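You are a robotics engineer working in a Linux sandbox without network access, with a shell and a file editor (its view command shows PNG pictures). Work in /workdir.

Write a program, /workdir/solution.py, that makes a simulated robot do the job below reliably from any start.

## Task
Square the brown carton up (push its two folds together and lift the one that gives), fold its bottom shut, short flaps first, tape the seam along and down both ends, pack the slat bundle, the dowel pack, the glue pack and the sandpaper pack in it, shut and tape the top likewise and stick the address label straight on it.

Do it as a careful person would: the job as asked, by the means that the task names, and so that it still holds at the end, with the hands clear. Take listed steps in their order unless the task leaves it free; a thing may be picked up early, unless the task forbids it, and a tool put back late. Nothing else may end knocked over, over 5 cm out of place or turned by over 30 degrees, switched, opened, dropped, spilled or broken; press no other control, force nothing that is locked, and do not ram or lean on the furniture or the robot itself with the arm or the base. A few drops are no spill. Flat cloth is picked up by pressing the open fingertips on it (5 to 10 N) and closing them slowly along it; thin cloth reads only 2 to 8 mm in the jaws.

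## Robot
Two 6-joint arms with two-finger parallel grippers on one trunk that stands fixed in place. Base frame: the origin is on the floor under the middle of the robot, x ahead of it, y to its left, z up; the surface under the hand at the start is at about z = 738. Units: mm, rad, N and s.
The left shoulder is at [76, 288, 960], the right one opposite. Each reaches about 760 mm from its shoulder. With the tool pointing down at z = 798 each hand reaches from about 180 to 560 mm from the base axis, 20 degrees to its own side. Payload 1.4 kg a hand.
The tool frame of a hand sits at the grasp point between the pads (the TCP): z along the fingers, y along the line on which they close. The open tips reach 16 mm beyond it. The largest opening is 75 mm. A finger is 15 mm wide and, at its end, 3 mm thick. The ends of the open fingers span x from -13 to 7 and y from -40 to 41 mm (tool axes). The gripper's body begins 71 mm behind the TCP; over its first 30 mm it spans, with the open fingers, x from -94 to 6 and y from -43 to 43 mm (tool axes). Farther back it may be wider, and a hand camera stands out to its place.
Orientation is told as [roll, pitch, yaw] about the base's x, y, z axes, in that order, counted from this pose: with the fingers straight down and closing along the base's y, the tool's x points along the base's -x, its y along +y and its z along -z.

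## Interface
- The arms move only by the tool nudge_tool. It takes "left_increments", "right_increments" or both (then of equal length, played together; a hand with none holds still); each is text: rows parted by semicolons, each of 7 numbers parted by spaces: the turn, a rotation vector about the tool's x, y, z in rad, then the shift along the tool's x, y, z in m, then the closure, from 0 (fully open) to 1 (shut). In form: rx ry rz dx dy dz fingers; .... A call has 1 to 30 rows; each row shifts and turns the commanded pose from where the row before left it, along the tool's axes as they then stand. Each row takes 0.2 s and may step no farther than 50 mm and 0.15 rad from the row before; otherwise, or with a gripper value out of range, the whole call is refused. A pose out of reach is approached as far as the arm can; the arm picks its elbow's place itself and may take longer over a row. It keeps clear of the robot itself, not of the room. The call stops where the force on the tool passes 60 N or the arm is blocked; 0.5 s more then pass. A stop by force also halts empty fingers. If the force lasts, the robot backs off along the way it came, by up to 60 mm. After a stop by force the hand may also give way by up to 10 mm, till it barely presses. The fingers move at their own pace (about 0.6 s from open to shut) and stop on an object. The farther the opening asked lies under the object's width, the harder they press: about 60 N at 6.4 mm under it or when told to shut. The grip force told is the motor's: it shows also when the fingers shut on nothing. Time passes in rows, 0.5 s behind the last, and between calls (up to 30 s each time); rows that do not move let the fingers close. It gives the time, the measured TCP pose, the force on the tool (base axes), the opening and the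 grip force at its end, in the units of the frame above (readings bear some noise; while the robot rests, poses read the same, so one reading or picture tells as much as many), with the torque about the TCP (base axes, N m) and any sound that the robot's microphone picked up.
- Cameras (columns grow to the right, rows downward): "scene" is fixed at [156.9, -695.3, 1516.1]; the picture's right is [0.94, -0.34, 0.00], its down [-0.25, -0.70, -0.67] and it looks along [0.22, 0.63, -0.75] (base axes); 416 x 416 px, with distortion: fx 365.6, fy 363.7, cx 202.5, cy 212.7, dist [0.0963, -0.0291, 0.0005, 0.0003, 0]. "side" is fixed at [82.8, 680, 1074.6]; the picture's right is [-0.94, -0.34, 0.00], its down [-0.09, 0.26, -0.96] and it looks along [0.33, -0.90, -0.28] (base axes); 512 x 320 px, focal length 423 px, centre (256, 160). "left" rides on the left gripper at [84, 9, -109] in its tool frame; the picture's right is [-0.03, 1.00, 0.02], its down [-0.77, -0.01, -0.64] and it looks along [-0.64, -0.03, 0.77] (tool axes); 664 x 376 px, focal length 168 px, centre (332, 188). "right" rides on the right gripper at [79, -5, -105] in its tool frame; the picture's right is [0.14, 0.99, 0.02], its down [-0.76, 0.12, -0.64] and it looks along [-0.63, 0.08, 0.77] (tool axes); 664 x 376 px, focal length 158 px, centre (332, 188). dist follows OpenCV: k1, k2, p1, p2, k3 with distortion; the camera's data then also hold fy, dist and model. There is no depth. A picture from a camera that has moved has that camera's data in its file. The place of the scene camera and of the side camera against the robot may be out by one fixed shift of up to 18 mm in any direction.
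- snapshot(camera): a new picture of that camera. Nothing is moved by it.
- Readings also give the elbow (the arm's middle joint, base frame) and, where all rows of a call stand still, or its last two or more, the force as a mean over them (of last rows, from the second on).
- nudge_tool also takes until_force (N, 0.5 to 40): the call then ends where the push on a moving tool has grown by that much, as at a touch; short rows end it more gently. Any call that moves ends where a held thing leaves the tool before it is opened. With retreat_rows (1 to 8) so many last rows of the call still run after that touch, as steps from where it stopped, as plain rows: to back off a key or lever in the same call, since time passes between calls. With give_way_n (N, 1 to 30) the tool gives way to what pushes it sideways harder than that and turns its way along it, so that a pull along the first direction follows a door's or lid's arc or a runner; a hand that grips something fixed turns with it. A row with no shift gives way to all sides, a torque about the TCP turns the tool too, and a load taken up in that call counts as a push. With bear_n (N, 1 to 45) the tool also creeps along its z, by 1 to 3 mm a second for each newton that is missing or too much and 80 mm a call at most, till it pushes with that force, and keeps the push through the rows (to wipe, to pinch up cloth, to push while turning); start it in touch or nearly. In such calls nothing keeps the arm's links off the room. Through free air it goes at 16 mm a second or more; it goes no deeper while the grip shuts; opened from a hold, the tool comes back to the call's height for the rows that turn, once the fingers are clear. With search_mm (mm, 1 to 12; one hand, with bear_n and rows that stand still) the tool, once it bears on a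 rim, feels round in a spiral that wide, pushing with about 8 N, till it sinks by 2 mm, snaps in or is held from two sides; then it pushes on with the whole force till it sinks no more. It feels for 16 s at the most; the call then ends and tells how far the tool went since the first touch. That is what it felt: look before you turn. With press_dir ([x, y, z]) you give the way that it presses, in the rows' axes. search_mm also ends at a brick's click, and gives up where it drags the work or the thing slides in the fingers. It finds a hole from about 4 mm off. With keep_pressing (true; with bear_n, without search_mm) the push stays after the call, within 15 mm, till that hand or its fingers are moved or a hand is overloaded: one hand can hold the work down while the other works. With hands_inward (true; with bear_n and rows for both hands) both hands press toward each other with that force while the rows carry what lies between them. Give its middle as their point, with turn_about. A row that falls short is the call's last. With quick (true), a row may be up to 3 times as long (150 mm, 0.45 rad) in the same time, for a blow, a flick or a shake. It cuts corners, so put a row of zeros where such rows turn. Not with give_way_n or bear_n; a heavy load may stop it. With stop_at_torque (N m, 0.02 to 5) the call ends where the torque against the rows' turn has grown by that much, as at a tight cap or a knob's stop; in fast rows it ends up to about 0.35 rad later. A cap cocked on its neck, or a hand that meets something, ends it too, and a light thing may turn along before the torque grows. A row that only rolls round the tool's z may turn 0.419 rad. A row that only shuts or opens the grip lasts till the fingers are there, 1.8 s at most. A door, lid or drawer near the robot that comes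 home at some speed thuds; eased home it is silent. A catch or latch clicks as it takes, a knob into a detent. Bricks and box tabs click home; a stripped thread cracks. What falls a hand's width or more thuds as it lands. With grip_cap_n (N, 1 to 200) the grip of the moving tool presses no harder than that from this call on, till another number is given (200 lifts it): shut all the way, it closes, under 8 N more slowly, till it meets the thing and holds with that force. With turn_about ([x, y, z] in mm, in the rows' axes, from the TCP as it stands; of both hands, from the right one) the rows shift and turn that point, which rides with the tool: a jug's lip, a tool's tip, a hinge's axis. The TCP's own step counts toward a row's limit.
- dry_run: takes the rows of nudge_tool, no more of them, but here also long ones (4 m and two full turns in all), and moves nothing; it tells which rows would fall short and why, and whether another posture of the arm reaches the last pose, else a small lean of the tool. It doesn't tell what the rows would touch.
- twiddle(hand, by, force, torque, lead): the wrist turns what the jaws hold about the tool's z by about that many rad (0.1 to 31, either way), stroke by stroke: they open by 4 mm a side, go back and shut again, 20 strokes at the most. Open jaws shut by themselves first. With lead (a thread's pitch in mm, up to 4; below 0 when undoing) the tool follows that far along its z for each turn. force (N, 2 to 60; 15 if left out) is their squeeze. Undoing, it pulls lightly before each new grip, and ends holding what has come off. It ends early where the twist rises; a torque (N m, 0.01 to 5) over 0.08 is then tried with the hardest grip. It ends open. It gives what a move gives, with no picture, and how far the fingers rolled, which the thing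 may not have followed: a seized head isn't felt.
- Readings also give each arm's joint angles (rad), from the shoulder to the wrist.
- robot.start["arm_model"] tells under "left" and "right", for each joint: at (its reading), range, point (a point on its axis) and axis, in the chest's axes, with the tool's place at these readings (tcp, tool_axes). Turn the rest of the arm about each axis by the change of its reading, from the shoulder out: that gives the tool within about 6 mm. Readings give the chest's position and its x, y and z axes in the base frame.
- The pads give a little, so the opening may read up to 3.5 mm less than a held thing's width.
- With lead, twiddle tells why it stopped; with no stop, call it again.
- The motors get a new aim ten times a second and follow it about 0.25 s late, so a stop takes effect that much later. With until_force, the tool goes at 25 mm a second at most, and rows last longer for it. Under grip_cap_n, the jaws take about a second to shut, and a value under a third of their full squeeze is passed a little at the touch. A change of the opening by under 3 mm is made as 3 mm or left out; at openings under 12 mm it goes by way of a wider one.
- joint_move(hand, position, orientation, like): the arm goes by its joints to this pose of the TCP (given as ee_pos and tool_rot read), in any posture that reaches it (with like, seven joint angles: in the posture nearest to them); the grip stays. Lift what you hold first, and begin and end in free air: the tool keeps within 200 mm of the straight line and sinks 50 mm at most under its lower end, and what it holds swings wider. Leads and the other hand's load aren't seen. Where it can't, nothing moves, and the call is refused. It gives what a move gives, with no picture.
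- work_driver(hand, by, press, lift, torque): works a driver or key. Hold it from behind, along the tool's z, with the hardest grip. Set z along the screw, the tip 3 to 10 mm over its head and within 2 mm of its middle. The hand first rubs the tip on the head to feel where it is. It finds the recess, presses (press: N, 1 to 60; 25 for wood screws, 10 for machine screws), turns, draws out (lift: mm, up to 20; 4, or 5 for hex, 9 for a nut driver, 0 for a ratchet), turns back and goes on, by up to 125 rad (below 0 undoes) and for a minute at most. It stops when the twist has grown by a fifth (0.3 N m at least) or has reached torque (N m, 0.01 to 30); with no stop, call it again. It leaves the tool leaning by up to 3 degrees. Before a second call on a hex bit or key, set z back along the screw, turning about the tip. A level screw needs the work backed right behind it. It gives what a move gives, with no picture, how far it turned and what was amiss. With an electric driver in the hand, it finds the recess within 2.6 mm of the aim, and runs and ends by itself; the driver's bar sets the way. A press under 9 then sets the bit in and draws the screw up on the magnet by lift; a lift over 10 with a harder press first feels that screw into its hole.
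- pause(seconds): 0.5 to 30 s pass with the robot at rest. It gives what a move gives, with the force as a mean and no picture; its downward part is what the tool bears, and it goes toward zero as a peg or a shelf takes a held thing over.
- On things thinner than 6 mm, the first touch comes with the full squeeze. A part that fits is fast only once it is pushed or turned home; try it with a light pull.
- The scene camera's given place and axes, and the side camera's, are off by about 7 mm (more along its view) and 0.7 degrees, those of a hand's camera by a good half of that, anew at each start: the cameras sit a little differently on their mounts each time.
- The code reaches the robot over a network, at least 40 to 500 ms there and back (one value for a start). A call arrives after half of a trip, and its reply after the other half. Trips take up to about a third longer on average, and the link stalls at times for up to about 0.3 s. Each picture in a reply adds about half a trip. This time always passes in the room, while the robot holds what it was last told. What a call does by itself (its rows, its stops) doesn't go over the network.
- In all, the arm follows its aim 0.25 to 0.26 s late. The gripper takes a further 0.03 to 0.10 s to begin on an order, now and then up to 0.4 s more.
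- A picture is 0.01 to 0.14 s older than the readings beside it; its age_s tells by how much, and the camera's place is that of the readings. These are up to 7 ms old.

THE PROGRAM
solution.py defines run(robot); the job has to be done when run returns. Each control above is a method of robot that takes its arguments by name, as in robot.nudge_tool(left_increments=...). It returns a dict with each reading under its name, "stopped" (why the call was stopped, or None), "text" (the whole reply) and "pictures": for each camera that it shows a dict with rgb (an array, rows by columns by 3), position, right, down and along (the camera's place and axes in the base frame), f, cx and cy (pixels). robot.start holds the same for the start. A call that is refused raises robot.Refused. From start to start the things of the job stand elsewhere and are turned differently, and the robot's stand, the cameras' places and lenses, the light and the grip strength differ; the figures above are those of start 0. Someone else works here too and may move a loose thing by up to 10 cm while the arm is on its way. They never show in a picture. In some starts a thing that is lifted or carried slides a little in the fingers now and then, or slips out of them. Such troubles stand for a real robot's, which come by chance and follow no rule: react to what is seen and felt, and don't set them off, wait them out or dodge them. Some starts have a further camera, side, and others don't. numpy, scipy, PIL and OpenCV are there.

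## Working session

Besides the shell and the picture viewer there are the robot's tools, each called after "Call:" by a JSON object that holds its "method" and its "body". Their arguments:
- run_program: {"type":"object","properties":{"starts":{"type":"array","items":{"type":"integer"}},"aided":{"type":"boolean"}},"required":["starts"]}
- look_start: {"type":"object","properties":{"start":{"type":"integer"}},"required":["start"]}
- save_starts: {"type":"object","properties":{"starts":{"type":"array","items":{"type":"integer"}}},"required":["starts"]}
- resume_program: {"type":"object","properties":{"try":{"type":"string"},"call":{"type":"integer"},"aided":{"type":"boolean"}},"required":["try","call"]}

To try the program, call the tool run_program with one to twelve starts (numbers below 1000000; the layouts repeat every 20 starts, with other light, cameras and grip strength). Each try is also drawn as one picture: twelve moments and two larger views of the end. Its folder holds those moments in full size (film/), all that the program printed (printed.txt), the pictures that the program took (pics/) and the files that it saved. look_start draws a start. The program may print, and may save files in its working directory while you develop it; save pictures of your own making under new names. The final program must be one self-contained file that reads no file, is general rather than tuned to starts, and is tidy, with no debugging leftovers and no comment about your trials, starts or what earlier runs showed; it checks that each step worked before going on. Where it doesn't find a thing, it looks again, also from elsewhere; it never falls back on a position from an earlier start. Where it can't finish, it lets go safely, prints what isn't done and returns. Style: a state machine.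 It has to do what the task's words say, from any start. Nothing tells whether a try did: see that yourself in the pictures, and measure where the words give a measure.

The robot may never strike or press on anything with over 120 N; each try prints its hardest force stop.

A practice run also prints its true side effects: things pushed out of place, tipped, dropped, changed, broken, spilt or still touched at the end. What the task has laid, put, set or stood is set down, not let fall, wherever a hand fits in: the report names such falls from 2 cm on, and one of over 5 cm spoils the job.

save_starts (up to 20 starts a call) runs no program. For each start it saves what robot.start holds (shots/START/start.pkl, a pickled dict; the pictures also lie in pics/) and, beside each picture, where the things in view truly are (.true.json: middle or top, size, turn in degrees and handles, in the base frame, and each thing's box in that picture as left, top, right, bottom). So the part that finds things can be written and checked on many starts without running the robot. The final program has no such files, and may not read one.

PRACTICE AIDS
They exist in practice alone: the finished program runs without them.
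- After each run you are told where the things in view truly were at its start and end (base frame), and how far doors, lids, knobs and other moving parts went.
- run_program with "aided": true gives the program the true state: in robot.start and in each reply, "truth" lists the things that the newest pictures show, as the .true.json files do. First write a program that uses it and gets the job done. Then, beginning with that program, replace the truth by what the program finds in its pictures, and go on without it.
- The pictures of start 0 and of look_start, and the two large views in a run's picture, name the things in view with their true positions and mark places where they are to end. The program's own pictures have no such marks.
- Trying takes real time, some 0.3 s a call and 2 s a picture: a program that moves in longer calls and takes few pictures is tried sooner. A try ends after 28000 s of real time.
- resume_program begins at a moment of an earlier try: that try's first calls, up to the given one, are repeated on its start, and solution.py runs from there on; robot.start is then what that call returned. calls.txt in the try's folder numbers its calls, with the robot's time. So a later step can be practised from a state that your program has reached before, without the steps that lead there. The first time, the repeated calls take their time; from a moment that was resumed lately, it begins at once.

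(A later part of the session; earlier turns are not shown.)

```bash
cd /workdir/dev; cat bench.py things.py
```

```text
# ---------------------------------------------------------------- what is known of the bench, and skills for working at it
HOME = vec(-0.3, 0.0, 1.5, 1.2, 1.7, -0.2)
SURVEY = [HOME, (0.1, 0.5, 1.9, 1.3, 0.9, 1.1), (-0.5, 0.2, 2.2, 0.3, 1.1, 1.9), (0.1, 0.2, 2.3, -0.2, 1.3, 1.9),
          (0.5, 0.5, 1.4, 1.4, 2.1, 1.1), (-0.7, -0.1, 1.7, 1.3, 1.8, -0.4), (0.3, 0.6, 1.7, 1.1, 2.5, -1.6),
          (0.0, 0.2, 2.3, 1.0, 2.4, -1.8), (0.7, 0.1, 2.2, 1.4, 1.6, -1.8)]
HEADINGS = {"tape gun": range(-90, 91, 10), "flat carton": range(-132, -47, 6), "label": range(-40, 41, 10),
            "leaflet": range(-21, 22, 3)}
GUN_BALLS = vec((-140, -17, 0, 18), (-110, -17, 0, 18), (-80, -17, 0, 18), (140, -49, 14, 15), (140, -49, -14, 15),
                (128, -20, 16, 10), (128, -20, -16, 10), (100, -25, -12, 17),
                *[(35 + 30 * math.cos(a), 9 + 30 * math.sin(a), 0, 29) for a in np.radians(range(0, 360, 60))])
GUN_WEIGHT, GUN_CENTRE = 4.5, vec(15, -5, 0)
NEAR = 14.0                             # mm by which a thing may be off its expected place without a new plan


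def balls_in_hand(thing, grip):
    """Balls that cover a held thing, in tool axes."""
    if thing.name == "tape gun":
        balls = GUN_BALLS
    else:
        (length, width), radius = thing.half[:2] - thing.half[2], thing.half[2]
        balls = vec(*[(x, y, 0, radius) for x in np.linspace(-length, length, 5) for y in (-width, width)])
    return np.column_stack([apply(inverse(grip), balls[:, :3]), balls[:, 3]])


def pack_grips(pack):
    """Tool poses in a pack's axes that take it by its width, and how much each is liked."""
    grips, liking = [], []
    for pitch, roll, flip in itertools.product((0, -15, 15, 30, 42, -30), (0, -12, 12), (0, 1)):
        R = about(2, math.pi * flip) @ about(0, rad(roll)) @ about(1, -rad(pitch)) @ frame((0, 0, 0), DOWN)
        lowest = apply(R, [(x, y, 16) for x in (-13, 7) for y in (-35, 35)])[:, 2].min()
        grips.append(shifted(R, 4 * R[:3, 0] * EX + EZ * (max(5 - pack.half[2], pack.half[2] - 24) - lowest)))
        liking.append(-abs(pitch) / 8 - abs(roll))
    return np.array(grips), np.array(liking)


def pinches(half_width, depth):
    """Tool poses that pinch a sheet near its edge, and where along it (x is the sheet's normal, z points over the edge)."""
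    grips, places = [], []
    for slant, along, flip in itertools.product(np.radians(range(-90, 91, 15)), np.linspace(-half_width, half_width, 7), (1, -1)):
        fingers = vec(0, -math.sin(slant), -math.cos(slant))
        grip = frame((0, along, depth), aim(fingers, flip * np.cross(EX, fingers)))
        body = np.column_stack([apply(grip, HAND_BALLS[:, :3]), HAND_BALLS[:, 3]])
        if gap_to_box(body, frame((0, 0, depth - 100)), vec(0, half_width + 15, 114)).min() > 3:
            grips.append(grip)
            places.append(along)
    return np.array(grips), np.array(places)


def drawn_back(T, distance=55):
    return T @ placed(0, 0, -distance)


class Bench:
    def __init__(self, robot):
        self.arms = Arms(robot)
        self.table, self.floor = None, 740.0
        self.things, self.carton, self.packed = {}, None, []
        self.held = {}                  # hand: the thing and the tool's pose in its axes

    # ------------------------------------------------------------ room to move
    def around(self, *without):
        """Boxes for the table, the walls behind and beside it, and the things on it but the carton."""
        skipped = [*without, *self.packed, *(thing for thing, _ in self.held.values())]
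        boxes = [(self.table, TABLE_HALF * (3, 3, 1)), (self.table @ frame(TABLE_HALF * (2, 0, 0)), TABLE_HALF * (1, 3, 20)),
                 (self.table @ frame(TABLE_HALF * (0, -2.05, 0)), TABLE_HALF * (3, 1, 20))]
        return boxes + [box for thing in self.things.values() if thing not in skipped for box in thing.boxes()]

    def scene(self, *without):
        return self.around(*without) + self.carton.boxes()

    def on_table(self, points, margin=0.0):
        return covered(points, [(self.table, TABLE_HALF)], -margin)

    def plan(self, options, scenes, purpose):
        """The way for each hand that works. A hand that doesn't is taken out of the other's way."""
        score, ways = choose(options, scenes)
        if score < ENOUGH:
            raise Trouble(f"there is no room to {purpose}")
        for hand, way in ways.items():
            if OTHER[hand] not in ways:
                self.make_way(OTHER[hand], sweep(hand, options[hand], [way]).reshape(1, -1, 4))
        return ways

    def handiest(self, options, scenes):
        return max(options, key=lambda h: rate(h, options[h], scenes).max())

    def make_way(self, hand, balls):
        if gap_between(self.arms.balls(hand), balls)[0] < 70 and hand not in self.held:
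            self.take_view(hand, self.carton.pose()[:3, 3], avoid=balls)

    def go(self, goals):
        """Takes the hands to free poses, one after the other."""
        arms = self.arms
        room = {h: arm_balls(h, joints_for(h, T)[0], arms.width(h), arms.carried[h]) for h, T in goals.items()}
        gap = lambda h: gap_between(room[h], arms.balls(OTHER[h]))[0]
        order = sorted(goals, key=gap, reverse=True)
        if gap(order[0]) < 15:
            self.go_home(OTHER[order[0]])
        for hand in order:
            arms.travel(hand, goals[hand], self.scene())

    def go_home(self, hand):
        self.arms.travel(hand, tool_pose(hand, HOME), self.scene())

    def back_off(self, hand):
        """Draws a hand away from whatever it is close to."""
        T = self.arms.pose(hand)
        ways = np.array([unit(d) for d in itertools.product((-1, 0, 1), (-1, 0, 1), (0, 1, 3)) if any(d)] + [-T[:3, 2]])
        poses = shifted(T, ways[:, None] * vec(20, 40, 60)[:, None])
        q, margin = joints_for(hand, poses)
        balls = arm_balls(hand, q.reshape(-1, 6), self.arms.width(hand), self.arms.carried[hand])
        gaps = np.min([gap_to_self(hand, balls), gap_between(balls, self.arms.balls(OTHER[hand]))]
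                      + [gap_to_box(balls, *box).min(1) for box in self.scene()], 0).reshape(-1, 3)
        merit = np.minimum(gaps, 30).sum(1) - 15 * ways @ T[:3, 2] + 2000 * np.minimum(margin.min(1) - 0.04, 0)
        self.arms.move({hand: [T, poses[merit.argmax(), -1]]}, step=15)

    # ------------------------------------------------------------ looking
    def take_stock(self, views):
        """Learns the arms' errors, the table and where everything lies from views of the whole table."""
        errors, height, _ = calibrate(views, self.arms.errors, self.floor, match_marks, (20, 20, 8, 8, 3, 3, 1.5, 1.5, 1, 1))
        errors, height, _ = calibrate(views, errors, height, match_grain, (6, 3, 2, 1, 1, 1))
        flat = self.find_all(views, find_table(views, height), ["tape gun", "flat carton"])["flat carton"]
        for tolerances in ((4, 2, 1, 1), (1, 0.5, 0.5, 0.5)):
            errors, height, share = calibrate(views, errors, height, match_grain, tolerances, flat.boxes())
        if share < 0.4:
            raise Trouble("the views of the table don't agree")
        self.table, self.floor = find_table(views, height), height
        self.things = self.find_all(views, self.table, KINDS)
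        self.arms.errors = errors
        self.arms.aimed = {h: self.arms.pose(h) for h in HANDS}
        self.carton = Carton(0, 0, height, 0, SQUARE, rad(88)).moved(self.things.pop("flat carton").pose)

    @staticmethod
    def find_all(views, table, names):
        found, (ahead, aside, _) = {}, apply(inverse(table), MAP).transpose(2, 0, 1)
        for thing in map(Thing, names):
            thing.pose, thing.half, fit = thing.search(
                views, table, [box for other in found.values() for box in other.boxes()],
                {"leaflet": ahead > 0, "label": aside < 150}.get(thing.name, True),
                yaw_of(table) + np.radians(HEADINGS.get(thing.name, range(0, 180, 12))))
            if fit < 0.1:
                raise Trouble(f"the {thing.name} isn't found")
            found[thing.name] = thing
        return found

    def take_view(self, hand, target, distances=(290, 400), avoid=None, unlike=()):
        """Takes a hand to where its camera sees the target, from another side than the cameras at unlike."""
        poses = viewpoints(target, distances)
        scores, q = rate(hand, Options(poses[:, None], self.arms.width(hand), touching=0), [self.around()]), joints_for(hand, poses)[0]
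        poses, q = poses[scores >= 20], q[scores >= 20]
        if not len(q):
            raise Trouble(f"the {hand} camera can't get a view")
        balls, sights = arm_balls(hand, q, self.arms.width(hand)), (poses @ CAMERA)[:, :3, 3] - target
        others = [self.arms.balls(OTHER[hand])] + ([] if avoid is None else [avoid])
        gap = np.min([gap_between(balls, b) - 35 for b in others] + [gap_to_box(balls, *box).min(1) for box in self.scene()], 0)
        merit = np.minimum(gap, 40) - 2 * np.abs(q - self.arms.joints(hand)).max(1)
        for eye in unlike:
            merit -= 20 * np.maximum(sights @ unit(eye - target) / np.linalg.norm(sights, axis=1), 0.3)
        self.arms.travel(hand, poses[merit.argmax()], self.scene())

    def views_of(self, target, hands, distances=(290, 400), views=()):
        """These views and one more from each of the hands, each from another side."""
        views = list(views)
        for hand in hands:
            if hand not in self.held:
                self.take_view(hand, target, distances, unlike=[view.pose[:3, 3] for view in views])
                views.append(self.arms.look(hand))
        return views

    def see_carton(self, views):
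        return True

    def inspect(self):
        """Looks the carton over from two sides, and from more if that leaves doubt."""
        views = []
        for _ in range(3):
            views = self.views_of(self.carton.pose()[:3, 3], HANDS, views=views)
            if self.see_carton(views):
                return
        raise Trouble("the carton isn't found")

    def glance(self):
        """Looks at the carton from where the hands are, just before they touch it."""
        before = self.carton.pose()
        if not self.see_carton([self.arms.look(h) for h in HANDS]) or apart(before, self.carton.pose()) > NEAR:
            raise Trouble("the carton has moved")

    def see_thing(self, thing, views, reach):
        others = [box for other in self.things.values() if other is not thing for box in other.boxes()] + [self.footprint(self.carton)]
        yaws = yaw_of(thing.pose) + np.radians(range(-84, 85, 12) if thing.name in PACKS else range(-50, 51, 10))
        pose, half, fit = thing.search(views, self.table, others, np.linalg.norm(MAP[..., :2] - thing.pose[:2, 3], axis=-1) < reach, yaws)
        if fit > 0.17:
            thing.pose, thing.half = pose, half
        return fit > 0.17

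    def examine(self, thing):
        """Finds a thing again from close by, or else from farther off."""
        hand, views = "left" if thing.pose[1, 3] > 0 else "right", []
        for distances, reach in (((200, 330), 130), ((300, 450), 250), ((350, 520), 700)):
            views = self.views_of(thing.pose[:3, 3], [hand] * 2, distances, views)
            if self.see_thing(thing, views, reach):
                return
        raise Trouble(f"the {thing.name} isn't found")

    def check_on(self, thing, hand):
        """Looks at a thing from over it, just before the hand touches it."""
        before = thing.pose
        if not self.see_thing(thing, [self.arms.look(hand)], 130) or apart(before, thing.pose) > 1.5 * NEAR:
            thing.pose = before
            self.examine(thing)
            raise Trouble(f"the {thing.name} has moved")

    @staticmethod
    def footprint(carton, margin=0.0):
        lying = carton.pitch > 1
        return carton.place(), vec(124 + 87 * abs(math.sin(carton.shear)), 136 if lying else 89, 0) + margin

    # ------------------------------------------------------------ pushing with the fingertips
    def plan_touch(self, points, scenes, purpose, turns=None):
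        """How to turn the shut hands so that their fingertips can go through these points."""
        turns = turns or {h: TURNS for h in points}
        ways = self.plan({h: Options(tips_at(points[h], turns[h])) for h in points}, scenes, purpose)
        for hand in points:
            self.arms.grip(hand, 0)
        return {h: turns[h][way] for h, way in ways.items()}

    @staticmethod
    def touching(hand, R, point, force=(0, 0, 0)):
        return leaning(hand, frame(point - R @ TIP, R), force, TIP)

    def drag(self, start, goal, points, boxes_at, check, locate, without=()):
        """Slides a thing over the table by fingertips that press on these points of its top."""
        along = lambda a, b, n: [blend(a, b, s) for s in np.linspace(0, 1, n)]
        steep = TURNS[TURNS[:, 2, 2] < (-0.6 if len(points) == 2 else -0.3)]
        turns = self.plan_touch({h: [apply(start, p) + 40 * EZ] + [apply(T, p) for T in along(start, goal, 3)] for h, p in points.items()},
                                [self.around(*without) + boxes_at(T) for T in [start] + along(start, goal, 3)],
                                "slide it", {h: steep for h in points})
        path = lambda places, force=0.0, up=0.0: {h: [self.touching(h, turns[h], apply(T, p) + up * EZ, -force * EZ) for T in places]
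                                                  for h, p in points.items()}
        self.go({h: poses[0] for h, poses in path([start], up=40).items()})
        start = check()
        self.arms.move(path([start]), step=15)
        self.arms.move(path(along(start, goal, 8), 4.5), step=12)
        aimed = goal
        for _ in range(3 if locate else 0):
            now = locate()
            if apart(now, goal) < 8 or apart(now, goal) > 70:
                break
            aimed = goal @ inverse(now) @ aimed
            self.arms.move(path([aimed], 4.5), step=8)
        self.arms.move({h: [self.arms.pose(h), shifted(self.arms.pose(h), 45 * EZ)] for h in points})

    def slide_carton(self, goal):
        """Slides the flat or shut carton to a place."""
        carton = self.carton
        flat = carton.pitch > 1
        reach, top = (125, 11) if flat else (85, carton.pose()[2, 3] + TOP - self.floor)
        ahead = np.clip(380 - (carton.x + goal[0, 3]) / 2, -80, 80) if flat else 0

        def check():
            self.glance()
            return self.carton.place()

        def locate():
            tips = [self.arms.tip(h) for h in HANDS]
            way = tips[1] - tips[0]
            self.carton = self.carton.moved(placed(*np.mean(tips, 0), math.atan2(way[1], way[0])) @ placed(0, -ahead, 0))
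            self.see_carton([self.arms.look(h) for h in HANDS])
            return self.carton.place()

        self.drag(carton.place(), goal, {h: (-SIDE[h] * reach, ahead, top) for h in HANDS},
                  lambda T: carton.moved(T).boxes(), check, locate)
        self.inspect()

    # ------------------------------------------------------------ picking up and putting down
    def carry_options(self, thing, grips, liking, goals, rise):
        """Every grip with every goal: over the thing, at it, over the goal and at that."""
        stages = [np.broadcast_to(T, goals.shape) for T in (shifted(thing.pose, 55 * EZ), thing.pose, shifted(goals, rise * EZ), goals)]
        poses = np.stack(stages, 1)[:, None] @ grips[None, :, None]
        return Options(poses.reshape(-1, 4, 4, 4), self.jaws_for(thing) - 8, liking=np.broadcast_to(liking, poses.shape[:2]).ravel())

    @staticmethod
    def width_of(thing):
        return 2 * (GUN_HANDLE[1] if thing.name == "tape gun" else thing.half)[1]

    def jaws_for(self, thing):
        return min(self.width_of(thing) + 26, WIDEST)

    def holds(self, hand):
        return hand in self.held and abs(self.arms.width(hand) - self.width_of(self.held[hand][0])) < 10

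    def pick(self, thing, hand, grip, rise):
        arms = self.arms
        arms.grip(hand, self.jaws_for(thing))
        self.go({hand: shifted(thing.pose @ grip, 55 * EZ)})
        self.check_on(thing, hand)
        arms.move({hand: [shifted(thing.pose @ grip, up * EZ) for up in (45, 0)]}, step=12)
        arms.grip(hand, 0, 200 if thing.name == "tape gun" else 22)
        grip = inverse(thing.pose) @ blend(thing.pose @ grip, arms.pose(hand), 0.5)
        self.held[hand], arms.carried[hand] = (thing, grip), balls_in_hand(thing, grip)
        if thing.name == "tape gun":
            arms.weight[hand] = GUN_WEIGHT, apply(inverse(grip), GUN_CENTRE)
        if self.holds(hand):
            arms.move({hand: shifted(thing.pose @ grip, rise * EZ)}, step=12)
        if not self.holds(hand):
            raise Trouble(f"the {thing.name} isn't in the hand")

    def put_down(self, hand, goal, rise=55):
        """Lowers the held thing, which hangs over its goal, and lets go of it."""
        arms, (thing, grip) = self.arms, self.held[hand]
        if not self.holds(hand):
            raise Trouble(f"the {thing.name} has slipped out")
        arms.move({hand: [shifted(goal @ grip, up * EZ) for up in (10, -3)]}, step=15, rows=3)
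        arms.weight[hand] = 0.0, TIP
        arms.move({hand: shifted(goal @ grip, -3 * EZ)}, rows=3)
        arms.grip(hand, min(arms.width(hand) + 14, WIDEST))
        self.forget_load(hand)
        thing.pose = goal
        arms.move({hand: shifted(goal @ grip, rise * EZ)}, step=20)

    def forget_load(self, hand):
        del self.held[hand]
        self.arms.carried[hand], self.arms.weight[hand] = NO_BALLS, (0.0, TIP)

    def is_free(self, thing, poses, zones=(), margin=22.0):
        """Whether the thing would lie on the table at these poses, off all other things and out of the zones."""
        boxes = thing.boxes(np.eye(4))
        spread = np.stack(np.meshgrid(np.linspace(-1, 1, 5), (-1, 1), 0), -1).reshape(-1, 3)
        rim = np.vstack([apply(part, spread * half) for part, half in boxes])
        points = rim @ poses[..., :3, :3].swapaxes(-1, -2) + poses[..., None, :3, 3]
        others = [box for other in self.things.values() if other is not thing for box in other.boxes()] + [self.footprint(self.carton)]
        borne = self.on_table(points[..., len(spread) * (len(boxes) > 1):, :], margin)
        return borne.all(-1) & ~(covered(points, others, margin) | covered(points, zones)).any(-1)


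# ---------------------------------------------------------------- the table and the things on it
TABLE_HALF = vec(372, 675, 50)
PACKS = ("slat bundle", "sandpaper pack", "glue pack", "dowel pack")
KINDS = {  # half sizes, the share by which they vary, and the colours (red, green, blue) that set it off
    "tape gun": ((153, 62, 29), 0.002, (1, -0.9, -0.1)),
    "flat carton": ((205, 135.5, 5.5), 0.002, (0.7, 0.9, -1)),
    "label": ((57, 38, 38), 0.002, (0.3, 0.3, 0)),
    "leaflet": ((30, 210, 1), 0.002, (0, 0.5, 0.5)),
    "dowel pack": ((42, 23.5, 16), 0.06, (-2, 2, 0)),
    "sandpaper pack": ((49.5, 25.5, 12), 0.06, (1, 0.2, -1)),
    "slat bundle": ((100, 22.5, 11.5), 0.04, (0, 0.5, 0.5)),
    "glue pack": ((54.5, 20, 17), 0.06, (-0.8, -0.2, 1.6)),
}
GUN_HANDLE = (placed(-91, -17.5, 0), vec(60, 11, 15))
LEAFLET = (placed(65, 0, 131) @ about(1, rad(35.5)), vec(2, 210, 163))
LABEL = (placed(0, 0, 38), vec(57, 38, 0.2))
LOOKS = {"tape gun": [GUN_HANDLE] + [(placed(35, 9, 0, rad(30 * k)), vec(52.5, 14.2, 24)) for k in range(6)],
         "leaflet": [LEAFLET], "label": [LABEL]}
BULK = {"tape gun": [GUN_HANDLE, (placed(35, 9, 0), vec(50, 50, 29)), (placed(112, -28, 0, rad(-30)), vec(48, 22, 29))],
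        "leaflet": [(placed(90, 0, 0), vec(120, 235, 3)), LEAFLET], "label": [(placed(14, 0, 0), vec(71, 60, 39))]}


def find_table(views, height):
    """The table as a box, from the two longest straight edges: its near and its left one."""
    colours, seen = colour_map(views, height)
    seen = cv2.erode(np.uint8(seen), np.ones((7, 7))) > 0
    slopes = np.stack(np.gradient(cv2.GaussianBlur(colours, (0, 0), 1.5), axis=(0, 1)), -1)[seen]

    def peak(places, votes, span):
        counts, bins = np.histogram(places, 88, span, weights=votes)
        counts = np.convolve(counts, (1, 2, 1), "valid")
        return counts.max(), bins[counts.argmax()] + 6

    def edges(yaw):
        axes = about(2, yaw)[:2, :2]
        steep = np.linalg.norm(slopes @ axes, axis=1)
        votes = np.maximum(steep - steep[:, ::-1], 0) / (steep.sum(1, keepdims=True) + 0.03)
        ahead, aside = (MAP[seen][:, :2] @ axes).T
        for_left, left = peak(aside, votes[:, 1], (398, 750))
        beside = (aside < left) & (aside > left - 2 * TABLE_HALF[1])
        for_near, near = peak(ahead, (votes[:, 0] - 0.35) * beside, (-2, 350))
        return 2 * for_left + for_near, yaw, near, left

    _, yaw, near, left = max(edges(rad(a)) for a in range(-45, 46))
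    return about(2, yaw) @ frame(vec(near, left, height) + TABLE_HALF * (1, -1, -1))


class Thing:
    """Something that stands on the table; its pose is that of its middle. The label's is half way up its feeder."""

    def __init__(self, name):
        self.name, self.pose, self.half, self.tint = name, None, vec(*KINDS[name][0]), vec(*KINDS[name][2])

    def boxes(self, pose=None):
        pose = self.pose if pose is None else pose
        return [(pose @ part, half) for part, half in BULK.get(self.name, [(np.eye(4), self.half)])]

    def shape(self, values):
        """Its boxes for rows of x, y, the table's height, yaw and three half sizes."""
        poses = placed(values[:, 0], values[:, 1], values[:, 2] + values[:, 6], values[:, 3])[:, None]
        if self.name not in LOOKS:
            return poses, values[:, None, 4:]
        parts, halves = map(np.array, zip(*LOOKS[self.name]))
        return poses @ parts, np.broadcast_to(halves, (len(values),) + halves.shape)

    def search(self, views, table, others, allowed, yaws):
        """Looks for it on a map of the table and fits its shape there; gives its pose, half sizes and how well it fits."""
        height = table[2, 3] + TABLE_HALF[2]
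        colours, seen = colour_map(views, height + self.half[2] * (2 if self.name == "label" else 1.3))
        valid = seen & covered(MAP, [(table, TABLE_HALF)], -4) & ~covered(MAP, others, 8)
        plan = {"tape gun": LOOKS["tape gun"], "leaflet": BULK["leaflet"][:1]}.get(self.name, [(np.eye(4), self.half)])
        size = self.half.max()
        spread = np.r_[6 + size / 12, 6 + size / 12, 1, 0.03 + 10 / size, KINDS[self.name][1] * self.half]
        fitted = lambda x, y, yaw: fit_shape(self.shape, np.r_[x, y, height, yaw, self.half], spread, views, self.tint)
        found = [(*fitted(*place), contrast) for *place, contrast in
                 itertools.islice(spots(plan, colours @ self.tint, valid, allowed, yaws), 5)]
        if not found:
            return None, self.half, 0.0
        values, fit = fitted(*max(found, key=lambda f: f[1] * f[2])[0][[0, 1, 3]])
        return placed(*values[:2], height + values[6], values[3]), values[4:], fit
```

```bash
cd /workdir/dev; head -c 29000 job.py
```

```text
# ---------------------------------------------------------------- the job
SHORT, LONG = (0, 2), (1, 3)
END = {"right": 0, "left": 2}           # the carton's side that each hand works on
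BROAD = {"right": 3, "left": 1}
FLAP_GRIPS, FLAP_GRIP_PLACES = pinches(102, FLAP - 14)
TAPING_GRIP = frame((-50, -17.5, -3), turn(EY, rad(-10)) @ turn(EZ, math.pi) @ DOWN)
GUN_GRIPS = np.array([frame((x, -17.5, -3), turn(EY, rad(-pitch)) @ DOWN) for x, pitch in ((-68, 0), (-58, 15), (-50, 30), (-50, 42))])
ROLLER = placed(140.5, -49.5, 0, rad(45))
# The roller's way, from the middle of the carton's top: along the seam, up, the gun's tilt, and its push along and up.
TAPE_UP = [(165, -65, 45, 0, 0), (140, -65, 45, 0, 0), (137, -65, 45, -5, 0), (137, -32, 45, -5, 0), (137, 0, 45, -5, 0),
           (143, 12, 45, 0, 0), (140, 36, 45, 0, 0), (110, 36, 40, 0, 0), (110, 13, 40, 0, -4), (45, 13, 40, 0, -4)]
TAPE_DOWN = [(45, 13, 40, 0, -4), (-10, 13, 30, 0, -4), (-65, 13, 18, 0, -4), (-116, 13, 5, 0, -4), (-122, 28, 0, 0, 0),
             (-147, 28, -10, 0, 0), (-147, -5, -12, 0, 0), (-138, -5, -12, 5, 0), (-138, -68, -12, 5, 0), (-150, -60, -12, 0, 0),
             (-150, 50, 5, 0, 0), (0, 70, 40, 0, 0)]


def top_of(carton):
    return carton.pose() @ placed(0, 0, TOP)


def gun_poses(carton, rows, grip=TAPING_GRIP):
    along, up, tilt = np.transpose(rows)[:3]
    return top_of(carton)[..., None, :, :] @ placed(along, 0, up) @ about(0, SQUARE) @ about(2, -np.radians(tilt)) @ inverse(ROLLER) @ grip


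def taping_options(carton):
    """For each half of the taping: the right hand's way, and how the left one may hold the carton down meanwhile."""
    across_seam = [frame((along, 0, 4)) @ about(2, rad(heading)) @ about(1, rad(-tilt)) @ frame(-DOWN @ TIP, DOWN)
                   for along in (-92, -75) for heading in (0, -15, 15) for tilt in (10, 20, 30, 40)]
    beside_seam = tips_at([apply(top_of(carton), (along, 66, 0)) for along in (0, 45, 90)], TURNS[TURNS[:, 2, 2] < -0.45]).reshape(-1, 4, 4)
    balls = np.column_stack([apply(inverse(TAPING_GRIP), GUN_BALLS[:, :3]), GUN_BALLS[:, 3] - 6])
    halves = []
    for rows, holds, opening in ((TAPE_UP[::3], top_of(carton) @ across_seam, WIDEST), (TAPE_DOWN[::2] + TAPE_DOWN[5::4], beside_seam, 0)):
        halves.append({"right": Options(gun_poses(carton, rows)[None], 22, balls),
                       "left": Options(np.repeat(holds[:, None], len(rows), 1), opening, liking=-4 * holds[:, 2, 2])})
    return halves


def squaring_poses(place):
    """The hands beside the folds of the flat carton, and the right one pushing it over."""
    lean = lambda tilt: place[..., :3, :3] @ aim((math.sin(rad(tilt)), 0, -math.cos(rad(tilt))), -EY)
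    at = lambda x, z, tilt: frame((place @ (x, 0, z, 1))[..., :3] - lean(tilt) @ TIP, lean(tilt))
    return {"left": np.stack([at(-228, 45, 50), at(-228, 0, 50), at(-207, 0, 50)], -3),
            "right": np.stack([at(228, 45, -50), at(228, 0, -50), at(-25, 165, -50)], -3)}


class Job(Bench):
    """The states of the job. Each one looks at how things stand, does one step if that is needed, and names the next state."""

    def __init__(self, robot):
        super().__init__(robot)
        self.views, self.places, self.gun_home = [], {}, None
        self.taped, self.labelled = [], False

    def end_in_work(self):
        return "top" if self.carton.other_flaps else "bottom"

    # ------------------------------------------------------------ getting ready
    def survey(self):
        arms = self.arms
        unknown = [(np.eye(4), vec(2000, 2000, 825)), (placed(1550, 0, 0), vec(1000, 2000, 1020))]
        for hand in sorted(HANDS, key=lambda h: -SIDE[h] * arms.tip(h)[1]):
            arms.travel(hand, tool_pose(hand, HOME), unknown)
            arms.grip(hand, 0)
        swing = -0.01 * len(self.views) * np.eye(6)[0]
        for q in SURVEY:
            arms.move({h: arms.route(h, tool_pose(h, q + swing), unknown + [(placed(0, -1000 * SIDE[h], 0), vec(2000, 1000, 3000))], True)
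                       for h in HANDS}, step=45)
            self.views += [arms.look(h) for h in HANDS]
        self.take_stock(self.views)
        self.views = []
        return self.choose_places

    def choose_places(self):
        grid = lambda xs, ys, yaws: placed(*np.transpose(list(itertools.product(xs, ys, [self.floor], np.radians(yaws)))))
        packs = [self.things[name] for name in PACKS]
        fixed = self.around(*packs)
        borne = lambda places, x, y: np.all([self.on_table((places @ (a, b, 0, 1))[:, :3]) for a in (-x, x) for b in (-y, y)], 0)

        def clear(places, x, y):
            rim = np.array([(a, b, 20, 1) for a in np.linspace(-x, x, 9) for b in np.linspace(-y, y, 5)])
            return np.min([gap_to_box((places @ rim.T).swapaxes(1, 2), *box).min(1) for box in fixed[1:]], 0)

        places = grid(range(320, 441, 20), range(-60, 141, 20), range(-100, -79, 5))
        score = np.min([rate(h, Options(poses), [fixed] * 3) for h, poses in squaring_poses(places).items()]
                       + [clear(places, 205, 136), 100 * borne(places, 240, 45)], 0)
        score -= [apart(T, placed(380, 0, self.floor, -SQUARE)) / 30 + apart(T, self.carton.place()) / 100 for T in places]
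        self.places["flat"] = places[score.argmax()]
        for end, other_flaps in (("bottom", 0.0), ("top", SQUARE)):
            shut = Carton(0, 0, self.floor, 0, other_flaps=other_flaps).folded(range(4), SQUARE)
            places = grid(range(360, 501, 15), range(-160, 81, 15), range(-70, -24, 5))
            places = places[borne(places, 135, 100) & (clear(places, 124, 89) > 45)]
            gun = taping_options(shut)[0]["right"]._replace(poses=gun_poses(shut.moved(places), (TAPE_UP + TAPE_DOWN)[::3]))
            fixed_but_gun = self.around(*packs, self.things["tape gun"])
            score = rate("right", gun, [fixed_but_gun] * gun.poses.shape[1]) - [apart(T, placed(400, 0, self.floor, -0.9)) / 25 for T in places]
            found = []
            for i in np.argsort(-score)[:24:2]:
                both = min(choose(half, [fixed_but_gun] * half["left"].poses.shape[1])[0] for half in taping_options(shut.moved(places[i])))
                found.append((min(both, 18) + 0.3 * score[i], i))
                if both > 15:
                    break
            self.places[end] = places[max(found)[1]]
        return self.clear_space

    def work_zones(self):
        """Where nothing may lie while the carton is worked on."""
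        zones = [(self.places["top"], vec(185, 125, 0))]
        if not self.carton.other_flaps or self.carton.pitch:
            zones.append((self.places["bottom"], vec(175, 165, 0)))
        if self.carton.pitch and not self.carton.other_flaps:
            zones += [(self.places["flat"], vec(345, 125, 0))] + [(blend(self.carton.place(), self.places["flat"], s), vec(210 + 15 * s, 140 + 15 * s, 0))
                                                                   for s in (0.3, 0.65, 1)]
        return zones

    def is_handy(self, pack, poses):
        """Whether a hand can take the pack from straight above at these poses."""
        grips = pack_grips(pack)[0][:2]
        options = Options(shifted(poses[:, None, None] @ grips[:, None], vec(0, 55)[:, None] * EZ).reshape(-1, 2, 4, 4), self.jaws_for(pack))
        return np.max([rate(h, options, [self.around(pack)] * 2).reshape(-1, 2) for h in HANDS], (0, 2)) > 12

    def shift_pack(self, pack):
        """Takes a pack to a handy place out of the way, or rakes it nearer; tells whether either could be done."""
        zones, (grips, liking) = self.work_zones(), pack_grips(pack)
        goals = placed(*np.transpose(list(itertools.product(range(200, 600, 25), range(-600, 601, 25), [pack.pose[2, 3]],
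                                                            np.radians(range(0, 180, 30))))))
        goals = goals[self.is_free(pack, goals, [(T, half + 20) for T, half in zones], 28)]
        goals = goals[self.is_handy(pack, goals)]
        cost = np.linalg.norm(goals[:, :2, 3] - pack.pose[:2, 3], axis=1) + np.hypot(goals[:, 0, 3] - 330, np.abs(goals[:, 1, 3]) - 420) / 2
        goals, cost = goals[np.argsort(cost)[:60]], np.sort(cost)[:60]
        goals, cost = np.vstack([goals, goals @ about(2, math.pi)]), np.tile(cost, 2)
        if len(goals):
            options, scenes = self.carry_options(pack, grips, liking - cost[:, None] / 40, goals, 55), [self.scene(pack)] * 4
            hand = self.handiest({h: options for h in HANDS}, scenes)
            if rate(hand, options, scenes).max() >= ENOUGH:
                goal, grip = divmod(self.plan({hand: options}, scenes, f"move the {pack.name}")[hand], len(grips))
                self.pick(pack, hand, grips[grip], 55)
                self.go({hand: shifted(goals[goal] @ grips[grip], 55 * EZ)})
                self.put_down(hand, goals[goal])
                self.check_on(pack, hand)
                return True
        hand = "left" if pack.pose[1, 3] > 0 else "right"
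        inward = (vec(60, 300 * SIDE[hand], 0) - pack.pose[:3, 3]) * (1, 1, 0)
        steps = [turn(EZ, rad(angle)) @ unit(inward) * length for angle in range(-60, 61, 15) for length in range(40, 201, 20)]
        steps = [s for s in steps if self.is_free(pack, shifted(pack.pose, np.linspace(s / 2, s, 5)), margin=12).all()]
        if np.linalg.norm(inward) < 480 or not steps:
            return False
        goal = shifted(pack.pose, min(steps, key=lambda s: abs(np.linalg.norm(inward - s) - 440)))

        def check():
            self.check_on(pack, hand)
            return pack.pose

        self.drag(pack.pose, goal, {hand: pack.half[2] * EZ - 6 * pack.pose[:3, :3].T @ unit(inward)},
                  lambda T: pack.boxes(T) + self.carton.boxes(), check, None, [pack])
        pack.pose = goal
        self.examine(pack)
        return True

    def clear_space(self):
        zones = self.work_zones()
        packs = sorted((self.things[name] for name in PACKS if self.things[name] not in self.packed), key=lambda p: -abs(p.pose[1, 3]))
        in_the_way = [pack for pack in packs if not self.is_free(pack, pack.pose, zones, -30)]
        flat = abs(self.carton.shear) > rad(75)
        laid_out = not flat or apart(self.carton.place(), self.places["flat"]) < 22
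        for pack in in_the_way + [pack for pack in packs if laid_out and not self.is_handy(pack, pack.pose[None])]:
            if self.shift_pack(pack):
                return self.clear_space
        return self.square if laid_out else self.lay_out

    def lay_out(self):
        self.slide_carton(self.places["flat"])
        return self.clear_space

    # ------------------------------------------------------------ squaring and standing up
    def square(self):
        if abs(self.carton.shear) < rad(7):
            return self.stand_up
        if self.carton.shear > rad(75):
            self.open_folds()
        self.push_over()
        self.inspect()
        return self.square

    def open_folds(self):
        """Pushes the two folds together, lifts the right one and raises its wall to past upright."""
        arms = self.arms
        poses = squaring_poses(self.carton.place())
        for hand in HANDS:
            arms.grip(hand, 0)
        self.go({h: poses[h][0] for h in HANDS})
        self.glance()
        place = self.carton.place()
        turns = {h: T[0, :3, :3] for h, T in squaring_poses(place).items()}
        beside = lambda out, ups: {h: self.touching(h, turns[h], apply(place, (-SIDE[h] * out, 0, ups[h]))) for h in HANDS}
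        height = lambda h: arms.tip(h)[2] - self.floor
        arms.move(beside(228, {h: -9 for h in HANDS}), step=10)
        arms.move(beside(224, {h: height(h) - 2 for h in HANDS}), rows=2)
        table = {h: height(h) for h in HANDS}
        ups = {"left": table["left"] - 1, "right": table["right"] + 4.5}
        for out in (220, 216):
            arms.move(beside(out, ups), rows=2)
            ups["right"] += np.clip(table["right"] + 4 - height("right"), -3, 3)
        arms.move(beside(195, ups), step=5)
        left, right = (arms.tip(h) for h in HANDS)
        hinge = right - 172 * place[:3, 0]

        def raise_to(angle, force):
            tip = hinge + 172 * place[:3, :3] @ (math.cos(rad(angle)), 0, math.sin(rad(angle)))
            push = force * unit(left - tip)
            arms.move({"left": self.touching("left", turns["left"], left, -push * (1, 1, 0) - 1.5 * EZ),
                       "right": self.touching("right", turns["right"], tip, push)}, step=7)

        for angle, force in ((0, 5), (8, 7), (8, 12), (10, 16), (12, 21)):
            raise_to(angle, force)
            if force == 5:
                span = np.linalg.norm(arms.tip("left") - arms.tip("right"))
            elif np.linalg.norm(arms.tip("left") - arms.tip("right")) < span - 4:
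                break
        for angle, force in ((22, 8), (35, 6), (50, 4)):
            raise_to(angle, force)
        self.carton = self.carton.moved(place @ placed(-87 + 56, 0, 0))._replace(shear=rad(40))
        for angle in (65, 80, 95, 110):
            raise_to(angle, 3)
        arms.wait(2)
        for angle in (95, 80, 65, 55):
            raise_to(angle, 0)
        self.carton = self.carton.moved(place @ placed(-87 + 41, 0, 0))._replace(shear=rad(28))
        arms.move({h: drawn_back(arms.aimed[h], 40) for h in HANDS})
        self.inspect()
        if self.carton.shear > rad(75):
            raise Trouble("the carton hasn't opened")

    def push_over(self):
        """Bends the lying carton past square and holds it there, so that it springs back to square."""
        arms, way = self.arms, np.sign(self.carton.shear)
        pusher = "right" if way > 0 else "left"
        stop = OTHER[pusher]

        def pushing(angle, force=0.0, out=0.0):
            wall, tilt = foot @ about(1, -way * rad(angle)), rad(min(50, 180 - angle))
            R = foot[:3, :3] @ aim((-way * math.sin(tilt), 0, -math.cos(tilt)), -EY)
            return self.touching(pusher, R, apply(wall, (way * 150, 0, -5 - out)), force * wall[:3, 2])

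        def stopping(out, up):
            R = foot[:3, :3] @ aim((way * math.sin(rad(45)), 0, -math.cos(rad(45))), -EY)
            return self.touching(stop, R, apply(foot, (-way * (250 + out), 0, up)))

        foot_of = lambda c: c.place() @ placed(way * 122 - 87 * math.sin(c.shear), 0, 3)
        foot, first = foot_of(self.carton), 90 - abs(math.degrees(self.carton.shear))
        self.go({pusher: pushing(first, out=25), stop: stopping(15, 45)})
        self.glance()
        foot = foot_of(self.carton)
        arms.move({pusher: pushing(first, out=10), stop: [stopping(15, 2), stopping(0, -2)]}, step=15)
        arms.move({pusher: [pushing(angle, 1) for angle in np.linspace(first, 115, 10)]})
        if way > 0:
            arms.move({stop: [stopping(40, 15), stopping(110, 60)]})
            arms.move({pusher: [pushing(angle) for angle in np.linspace(115, 150, 10)]})
        arms.wait(5)
        arms.move({pusher: [pushing(angle) for angle in np.linspace(135 if way > 0 else 115, 80, 12)] + [pushing(80, out=30)]})
        arms.move({stop: stopping(110, 60)})
        self.carton = self.carton.moved(foot @ placed(-way * 122, 0, 0))._replace(shear=0.0)

    def stand_up(self):
        """Takes the carton by a long flap and stands it at its place, with the end in work up."""
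        goal = self.places[self.end_in_work()]
        if not self.carton.pitch and apart(self.carton.place(), goal) < 25:
            return self.pack if self.end_in_work() == "top" else self.fold_short
        for share in (1.0, 0.7, 0.4):
            place = blend(self.carton.place() @ placed(0, -50 * self.carton.pitch, 0), goal, share)
            tries = []
            for side in LONG[:1] if self.carton.pitch else LONG:
                stages, flaps = self.carton_way(side, place, 6)
                options = Options(self.pinch_way(flaps, FLAP_GRIPS[:, None]), 4, liking=-np.abs(FLAP_GRIP_PLACES) / (10 if self.carton.pitch else 30))
                scenes = [self.around() + stage.boxes([side]) for stage in stages[:1] + stages + stages[-1:]]
                tries += [(rate(h, options, scenes).max(), h, side, options, scenes) for h in HANDS]
            score, hand, side, options, scenes = max(tries, key=lambda t: t[0])
            if score >= 15:
                break
        grip = FLAP_GRIPS[self.plan({hand: options}, scenes, "move the carton")[hand]]
        way = lambda: self.pinch_way(self.carton_way(side, place, 16)[1], grip)
        path = self.pinch(hand, way, WIDEST if self.carton.pitch else 40)
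        self.arms.move({hand: path[2:-1]}, step=14)
        self.carton = self.carton.moved(place)._replace(pitch=0.0)
        self.release(hand)
        self.inspect()
        return self.stand_up

    def carton_way(self, side, place, count):
        """The carton on its way to stand at a place, and the poses of the flap that it is taken by."""
        carton, stages, flaps = self.carton, [], []
        for s in np.linspace(0, 1, count):
            stages.append(carton.moved(blend(carton.place(), place, s))._replace(pitch=carton.pitch * (1 - s)))
            bend, lift = (-rad(28) * (1 - s) ** 0.7, 5 * math.sin(math.pi * s)) if carton.pitch else (0, 0)
            flaps.append(shifted(stages[-1].hinge(side, carton.angle(side) + bend), lift * EZ))
        edge = (0, 0, FLAP - 10)
        at_rest = shifted(flaps[0], apply(carton.hinge(side, carton.angle(side)), edge) - apply(flaps[0], edge))
        return stages[:1] + stages, np.array([at_rest] + flaps)

    @staticmethod
    def pinch_way(flaps, grips):
        """The hand's poses while it holds a flap, with its approach before them and its retreat after."""
        poses = flaps @ grips
        return np.concatenate([drawn_back(poses[..., :1, :, :]), poses, drawn_back(poses[..., -1:, :, :])], -3)

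    def pinch(self, hand, way, opening):
        """Takes hold of a flap at the start of a way, which is worked out anew after a last look."""
        self.arms.grip(hand, opening)
        self.go({hand: way()[0]})
        self.glance()
        path = way()
        self.arms.move({hand: path[:2]}, step=12)
        self.arms.grip(hand, 0)
        if not 1.2 < self.arms.width(hand) < 9:
            raise Trouble("the flap isn't between the fingers")
        return path

    def release(self, hand):
        self.arms.grip(hand, 30)
        self.arms.move({hand: drawn_back(self.arms.aimed[hand])})

    # ------------------------------------------------------------ folding
    def push_flaps(self, sides, steps, hold):
        """Folds two opposite flaps with the fingertips. A step gives each hand's angle and distance from the hinge, and the push."""
        def point(hand, angle, distance, out=0):
            return apply(self.carton.hinge(sides[hand], rad(angle) * (distance > 0)), (5 + out, 0, distance))

        def poses(step):
            *places, force, out = step
            normals = {h: self.carton.hinge(sides[h], rad(angle) * (distance > 0))[:3, 0] for h, (angle, distance) in zip(HANDS, np.reshape(places, (2, 2)))}
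            level = min(np.linalg.norm(n[:2]) for n in normals.values())
            return {h: self.touching(h, turns[h], point(h, *place, out), -force * normals[h] * (1 if place[1] > 0 else level))
                    for h, place in zip(HANDS, np.reshape(places, (2, 2)))}

        stages = [self.carton.folded([sides["left"]], rad(s[0])).folded([sides["right"]], rad(s[2])) for s in steps]
        turns = self.plan_touch({h: [point(h, *s[2 * k:2 * k + 2], s[5]) for s in steps] for k, h in enumerate(HANDS)},
                                [self.around() + stage.boxes() for stage in stages], "fold the flaps")
        self.go(poses(steps[0]))
        self.glance()
        for number, (a, b) in enumerate(zip(steps, steps[1:]), 1):
            path = [poses(step) for step in np.linspace(a, b, 2 + int(max(abs(a[0] - b[0]), abs(a[2] - b[2])) / 6))[1:]]
            self.arms.move({h: [p[h] for p in path] for h in HANDS}, step=12)
            if number == hold:
                self.arms.wait(7)

    def fold_short(self):
        carton = self.carton
        left, right = (math.degrees(carton.angle(END[h])) for h in HANDS)
        deepest, wanted = (106, 50) if self.packed else (152, 80)
        if min(left, right) > wanted or max(carton.flap1, carton.flap3) > rad(20):
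            return self.fold_long
        steps = []
        if right < 15:
            steps += [(left, -10, right, 66, 0, 25), (left, -10, right, 66, 1, 0), (left, -10, 20, 66, 5, 0), (left, -10, 50, 66, 4, 0),
                      (left, -10, 25, 66, 0, 20)]
            right = 25
        if left < 15:
            steps += [(left, 66, right, -10, 0, 20), (left, 66, right, -10, 1, 0), (20, 66, right, -10, 5, 0), (50, 66, right, -10, 4, 0),
                      (25, 66, right, -10, 0, 20)]
            left = 25
        near = 60 if self.packed else 44
        steps += [(left, 55, right, 55, 0, 22), (max(left, 70), 50, max(right, 70), 50, 3, 0), (deepest, near, deepest, near, 5, 0)]
        rest = 0.6 * deepest
        self.push_flaps(END, steps + [(rest - 10, 50, rest - 10, 50, 0, 0), (rest - 10, 50, rest - 10, 50, 0, 30)], len(steps) - 1)
        self.carton = self.carton.folded(SHORT, rad(rest))
        self.inspect()
        return self.fold_short

    def fold_long(self):
        carton = self.carton
        left, right = (math.degrees(carton.angle(BROAD[h])) for h in HANDS)
        if min(left, right) < 18:
            self.crease([side for side in LONG if carton.angle(side) < rad(18)])
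        elif min(left, right) < 42:
            self.push_flaps(BROAD, [(left, 62, right, 62, 0, 25), (max(left, 45), 62, max(right, 45), 62, 2, 0), (70, 62, 70, 62, 3, 0),
                                    (92, 62, 92, 62, 7, 0), (46, 62, 46, 62, 0, 0), (46, 62, 46, 62, 0, 30)], 3)
            self.carton = self.carton.folded(LONG, rad(51))
        else:
            return self.ready_gun
        self.inspect()
        return self.fold_long

    def crease(self, sides):
        """Bends one of these long flaps over between the fingers. The other hand keeps short flaps that stand up out of its way."""
        arms, carton = self.arms, self.carton
        holding = min(carton.flap0, carton.flap2) < rad(84) and len(sides) == 2
        lying = frame((0, 0, 0), turn(EY, rad(47)) @ DOWN) @ placed(52, 0, 26)
        holds = np.array([placed(0, aside, -6) @ about(2, rad(heading + flip)) @ about(0, rad(roll)) @ lying for aside in (0, -25, 25)
                          for heading in (0, -12, 12) for flip in (0, 180) for roll in (0, -15, 15)])
        tries = []
        for last in (75, 60, 48):
            for side, hand in itertools.product(sides, HANDS):
                angles = np.linspace(carton.angle(side), rad(last), 5)
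                stages = [carton.folded(SHORT, SQUARE).folded([side], angle) for angle in np.r_[angles[0], angles, 0.55 * angles[-1]]]
                scenes = [self.around() + stage.boxes([side]) for stage in stages]
                options = {hand: Options(self.pinch_way(carton.hinge(side, np.r_[angles, 0.55 * angles[-1]]), FLAP_GRIPS[:, None])[:, [*range(6), 7]], 4)}
                if holding:
                    hold_path = [shifted(top_of(carton) @ holds, up * EZ) for up in (0, 0, 0, 0, 130, 130, 130)]
                    options[OTHER[hand]] = Options(np.stack(hold_path, 1), liking=-np.abs(holds[:, 1, :3]) @ (6, 0, 6))
                    scenes = [self.around() + stage.boxes([side, *SHORT]) for stage in stages]
                tries.append((choose(options, scenes)[0], last, side, hand, options, scenes))
            if max(t[0] for t in tries) >= 14:
                break
        _, last, side, hand, options, scenes = max(tries, key=lambda t: t[0])
        ways = self.plan(options, scenes, "crease a long flap")
        grip, holder = FLAP_GRIPS[ways[hand]], OTHER[hand]

        def bend(first, last, force=5.0):
            flaps = self.carton.hinge(side, np.radians(np.linspace(first, last, 2 + int(abs(last - first) / 4))))
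            arms.move({hand: [leaning(hand, flap @ grip, -force * EZ, torque=-0.04 * force * flap[:3, 1]) for flap in flaps]})

        if holding:
            arms.grip(holder, 0)
            self.go({holder: options[holder].poses[ways[holder], -1], hand: options[hand].poses[ways[hand], 0]})
        self.pinch(hand, lambda: self.pinch_way(self.carton.hinge(side, vec(self.carton.angle(side))), grip), 40)
        if holding:
            hold = top_of(self.carton) @ holds[ways[holder]]
            arms.move({holder: [shifted(hold, 60 * EZ), leaning(holder, hold, -4 * EZ, (-52, 0, -26))]}, step=12)
        bend(math.degrees(self.carton.angle(side)), last / 2)
        if holding:
            arms.move({holder: [hold, shifted(hold, 130 * EZ)]}, step=20)
        bend(last / 2, last)
        arms.wait(3)
        bend(last, 0.55 * last, 0)
        self.carton = self.carton.folded([side], rad(0.55 * last)).folded(SHORT if holding else [], rad(86))
        self.release(hand)

    # ------------------------------------------------------------ taping
    def ready_gun(self):
        """Turns the gun on the table till the hand can take it the way round that taping needs."""
        if apart(self.carton.place(), self.places[self.end_in_work()]) >= 25:
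            return self.stand_up
        gun = self.things["tape gun"]
        self.examine(gun)
        scene = self.scene(gun)
        ready = lambda poses: rate("right", Options(shifted(poses[:, None] @ TAPING_GRIP, vec(0, 110)[:, None] * EZ), 40), [scene] * 2)
        if ready(gun.pose[None])[0] >= 12:
            return self.tape
        goals = shifted(gun.pose @ about(2, np.radians(range(-130, 131, 10))),
                        vec(*itertools.product(range(-160, 161, 40), range(-160, 161, 40), [0]))[:, None]).reshape(-1, 4, 4)
        goals = goals[self.is_free(gun, goals, self.work_zones(), 25)]
        self.shift_gun(goals[ready(goals) >= 24])
        return self.ready_gun

    def shift_gun(self, goals):
        """Moves the gun close over the table to the nearest of these goals that it can get to."""
        gun = self.things["tape gun"]
        grips = np.vstack([GUN_GRIPS, [TAPING_GRIP]])
        ways = np.array([[blend(gun.pose, goal, s) for s in np.linspace(0, 1, 9)] for goal in goals]).reshape(-1, 9, 4, 4)
        cost = np.array([apart(gun.pose, goal) / 25 for goal in goals]) + 15 * ~self.is_free(gun, ways[:, 1:-1], margin=8).all(1)
        if not len(goals):
            raise Trouble("there is no room to turn the tape gun")
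        options = self.carry_options(gun, grips, grips[:, 0, 3] / 6 - cost[:, None], goals, 55)
        goal, grip = divmod(self.plan({"right": options}, [self.scene(gun)] * 4, "move the tape gun")["right"], len(grips))
        rise = 15 if self.is_free(gun, ways[goal, 1:-1], margin=8).all() else 100
        self.pick(gun, "right", grips[grip], rise)
        self.gun_home = gun.pose if self.gun_home is None else self.gun_home
        self.arms.move({"right": shifted(ways[goal] @ self.held["right"][1], rise * EZ)}, step=15)
        self.put_down("right", goals[goal])

    def tape(self):
        arms, gun = self.arms, self.things["tape gun"]
        shut = lambda: self.carton.folded(range(4), SQUARE)
        ways = [self.plan(half, [self.around(gun) + shut().boxes()] * half["left"].poses.shape[1], "tape the seam")["left"]
                for half in taping_options(shut())]
        holds = lambda: [half["left"].poses[way, 0] for half, way in zip(taping_options(shut()), ways)]
        self.pick(gun, "right", TAPING_GRIP, 110)
        self.gun_home = gun.pose if self.gun_home is None else self.gun_home
        grip, aside = self.held["right"][1], 0.0

        def roll(rows):
            nonlocal aside
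            top = top_of(self.carton)
            for row in rows:
                T = shifted(gun_poses(self.carton, [row], grip)[0], aside * top[:3, 1])
                roller = (inverse(grip) @ ROLLER)[:3, 3]
                arms.move({"right": leaning("right", T, top[:3, :3] @ (row[3], 0, row[4]), roller)}, step=10)
                aside = np.clip(aside - 0.6 * apply(inverse(top) @ arms.pose("right"), roller)[1], -20, 20)

        arms.grip("left", WIDEST)
        self.go({"right": gun_poses(self.carton, [(180, -20, 45)], grip)[0], "left": shifted(holds()[0], 80 * EZ)})
        self.glance()
        first, second = holds()
        arms.move({"left": [shifted(first, 65 * EZ), leaning("left", first, -6 * EZ, TIP), leaning("left", first, -14 * EZ, TIP)]}, step=12)
        self.carton = shut()
        self.glance()
        arms.heard.clear()
        roll(TAPE_UP)
        arms.move({"left": [first, shifted(first, 45 * EZ)]})
        arms.grip("left", 0)
        self.go({"left": shifted(second, 30 * EZ)})
        arms.move({"left": [second, leaning("left", second, -14 * EZ, TIP)]}, step=15)
        roll(TAPE_DOWN)
        arms.move({"left": [second, drawn_back(second, 50)
```

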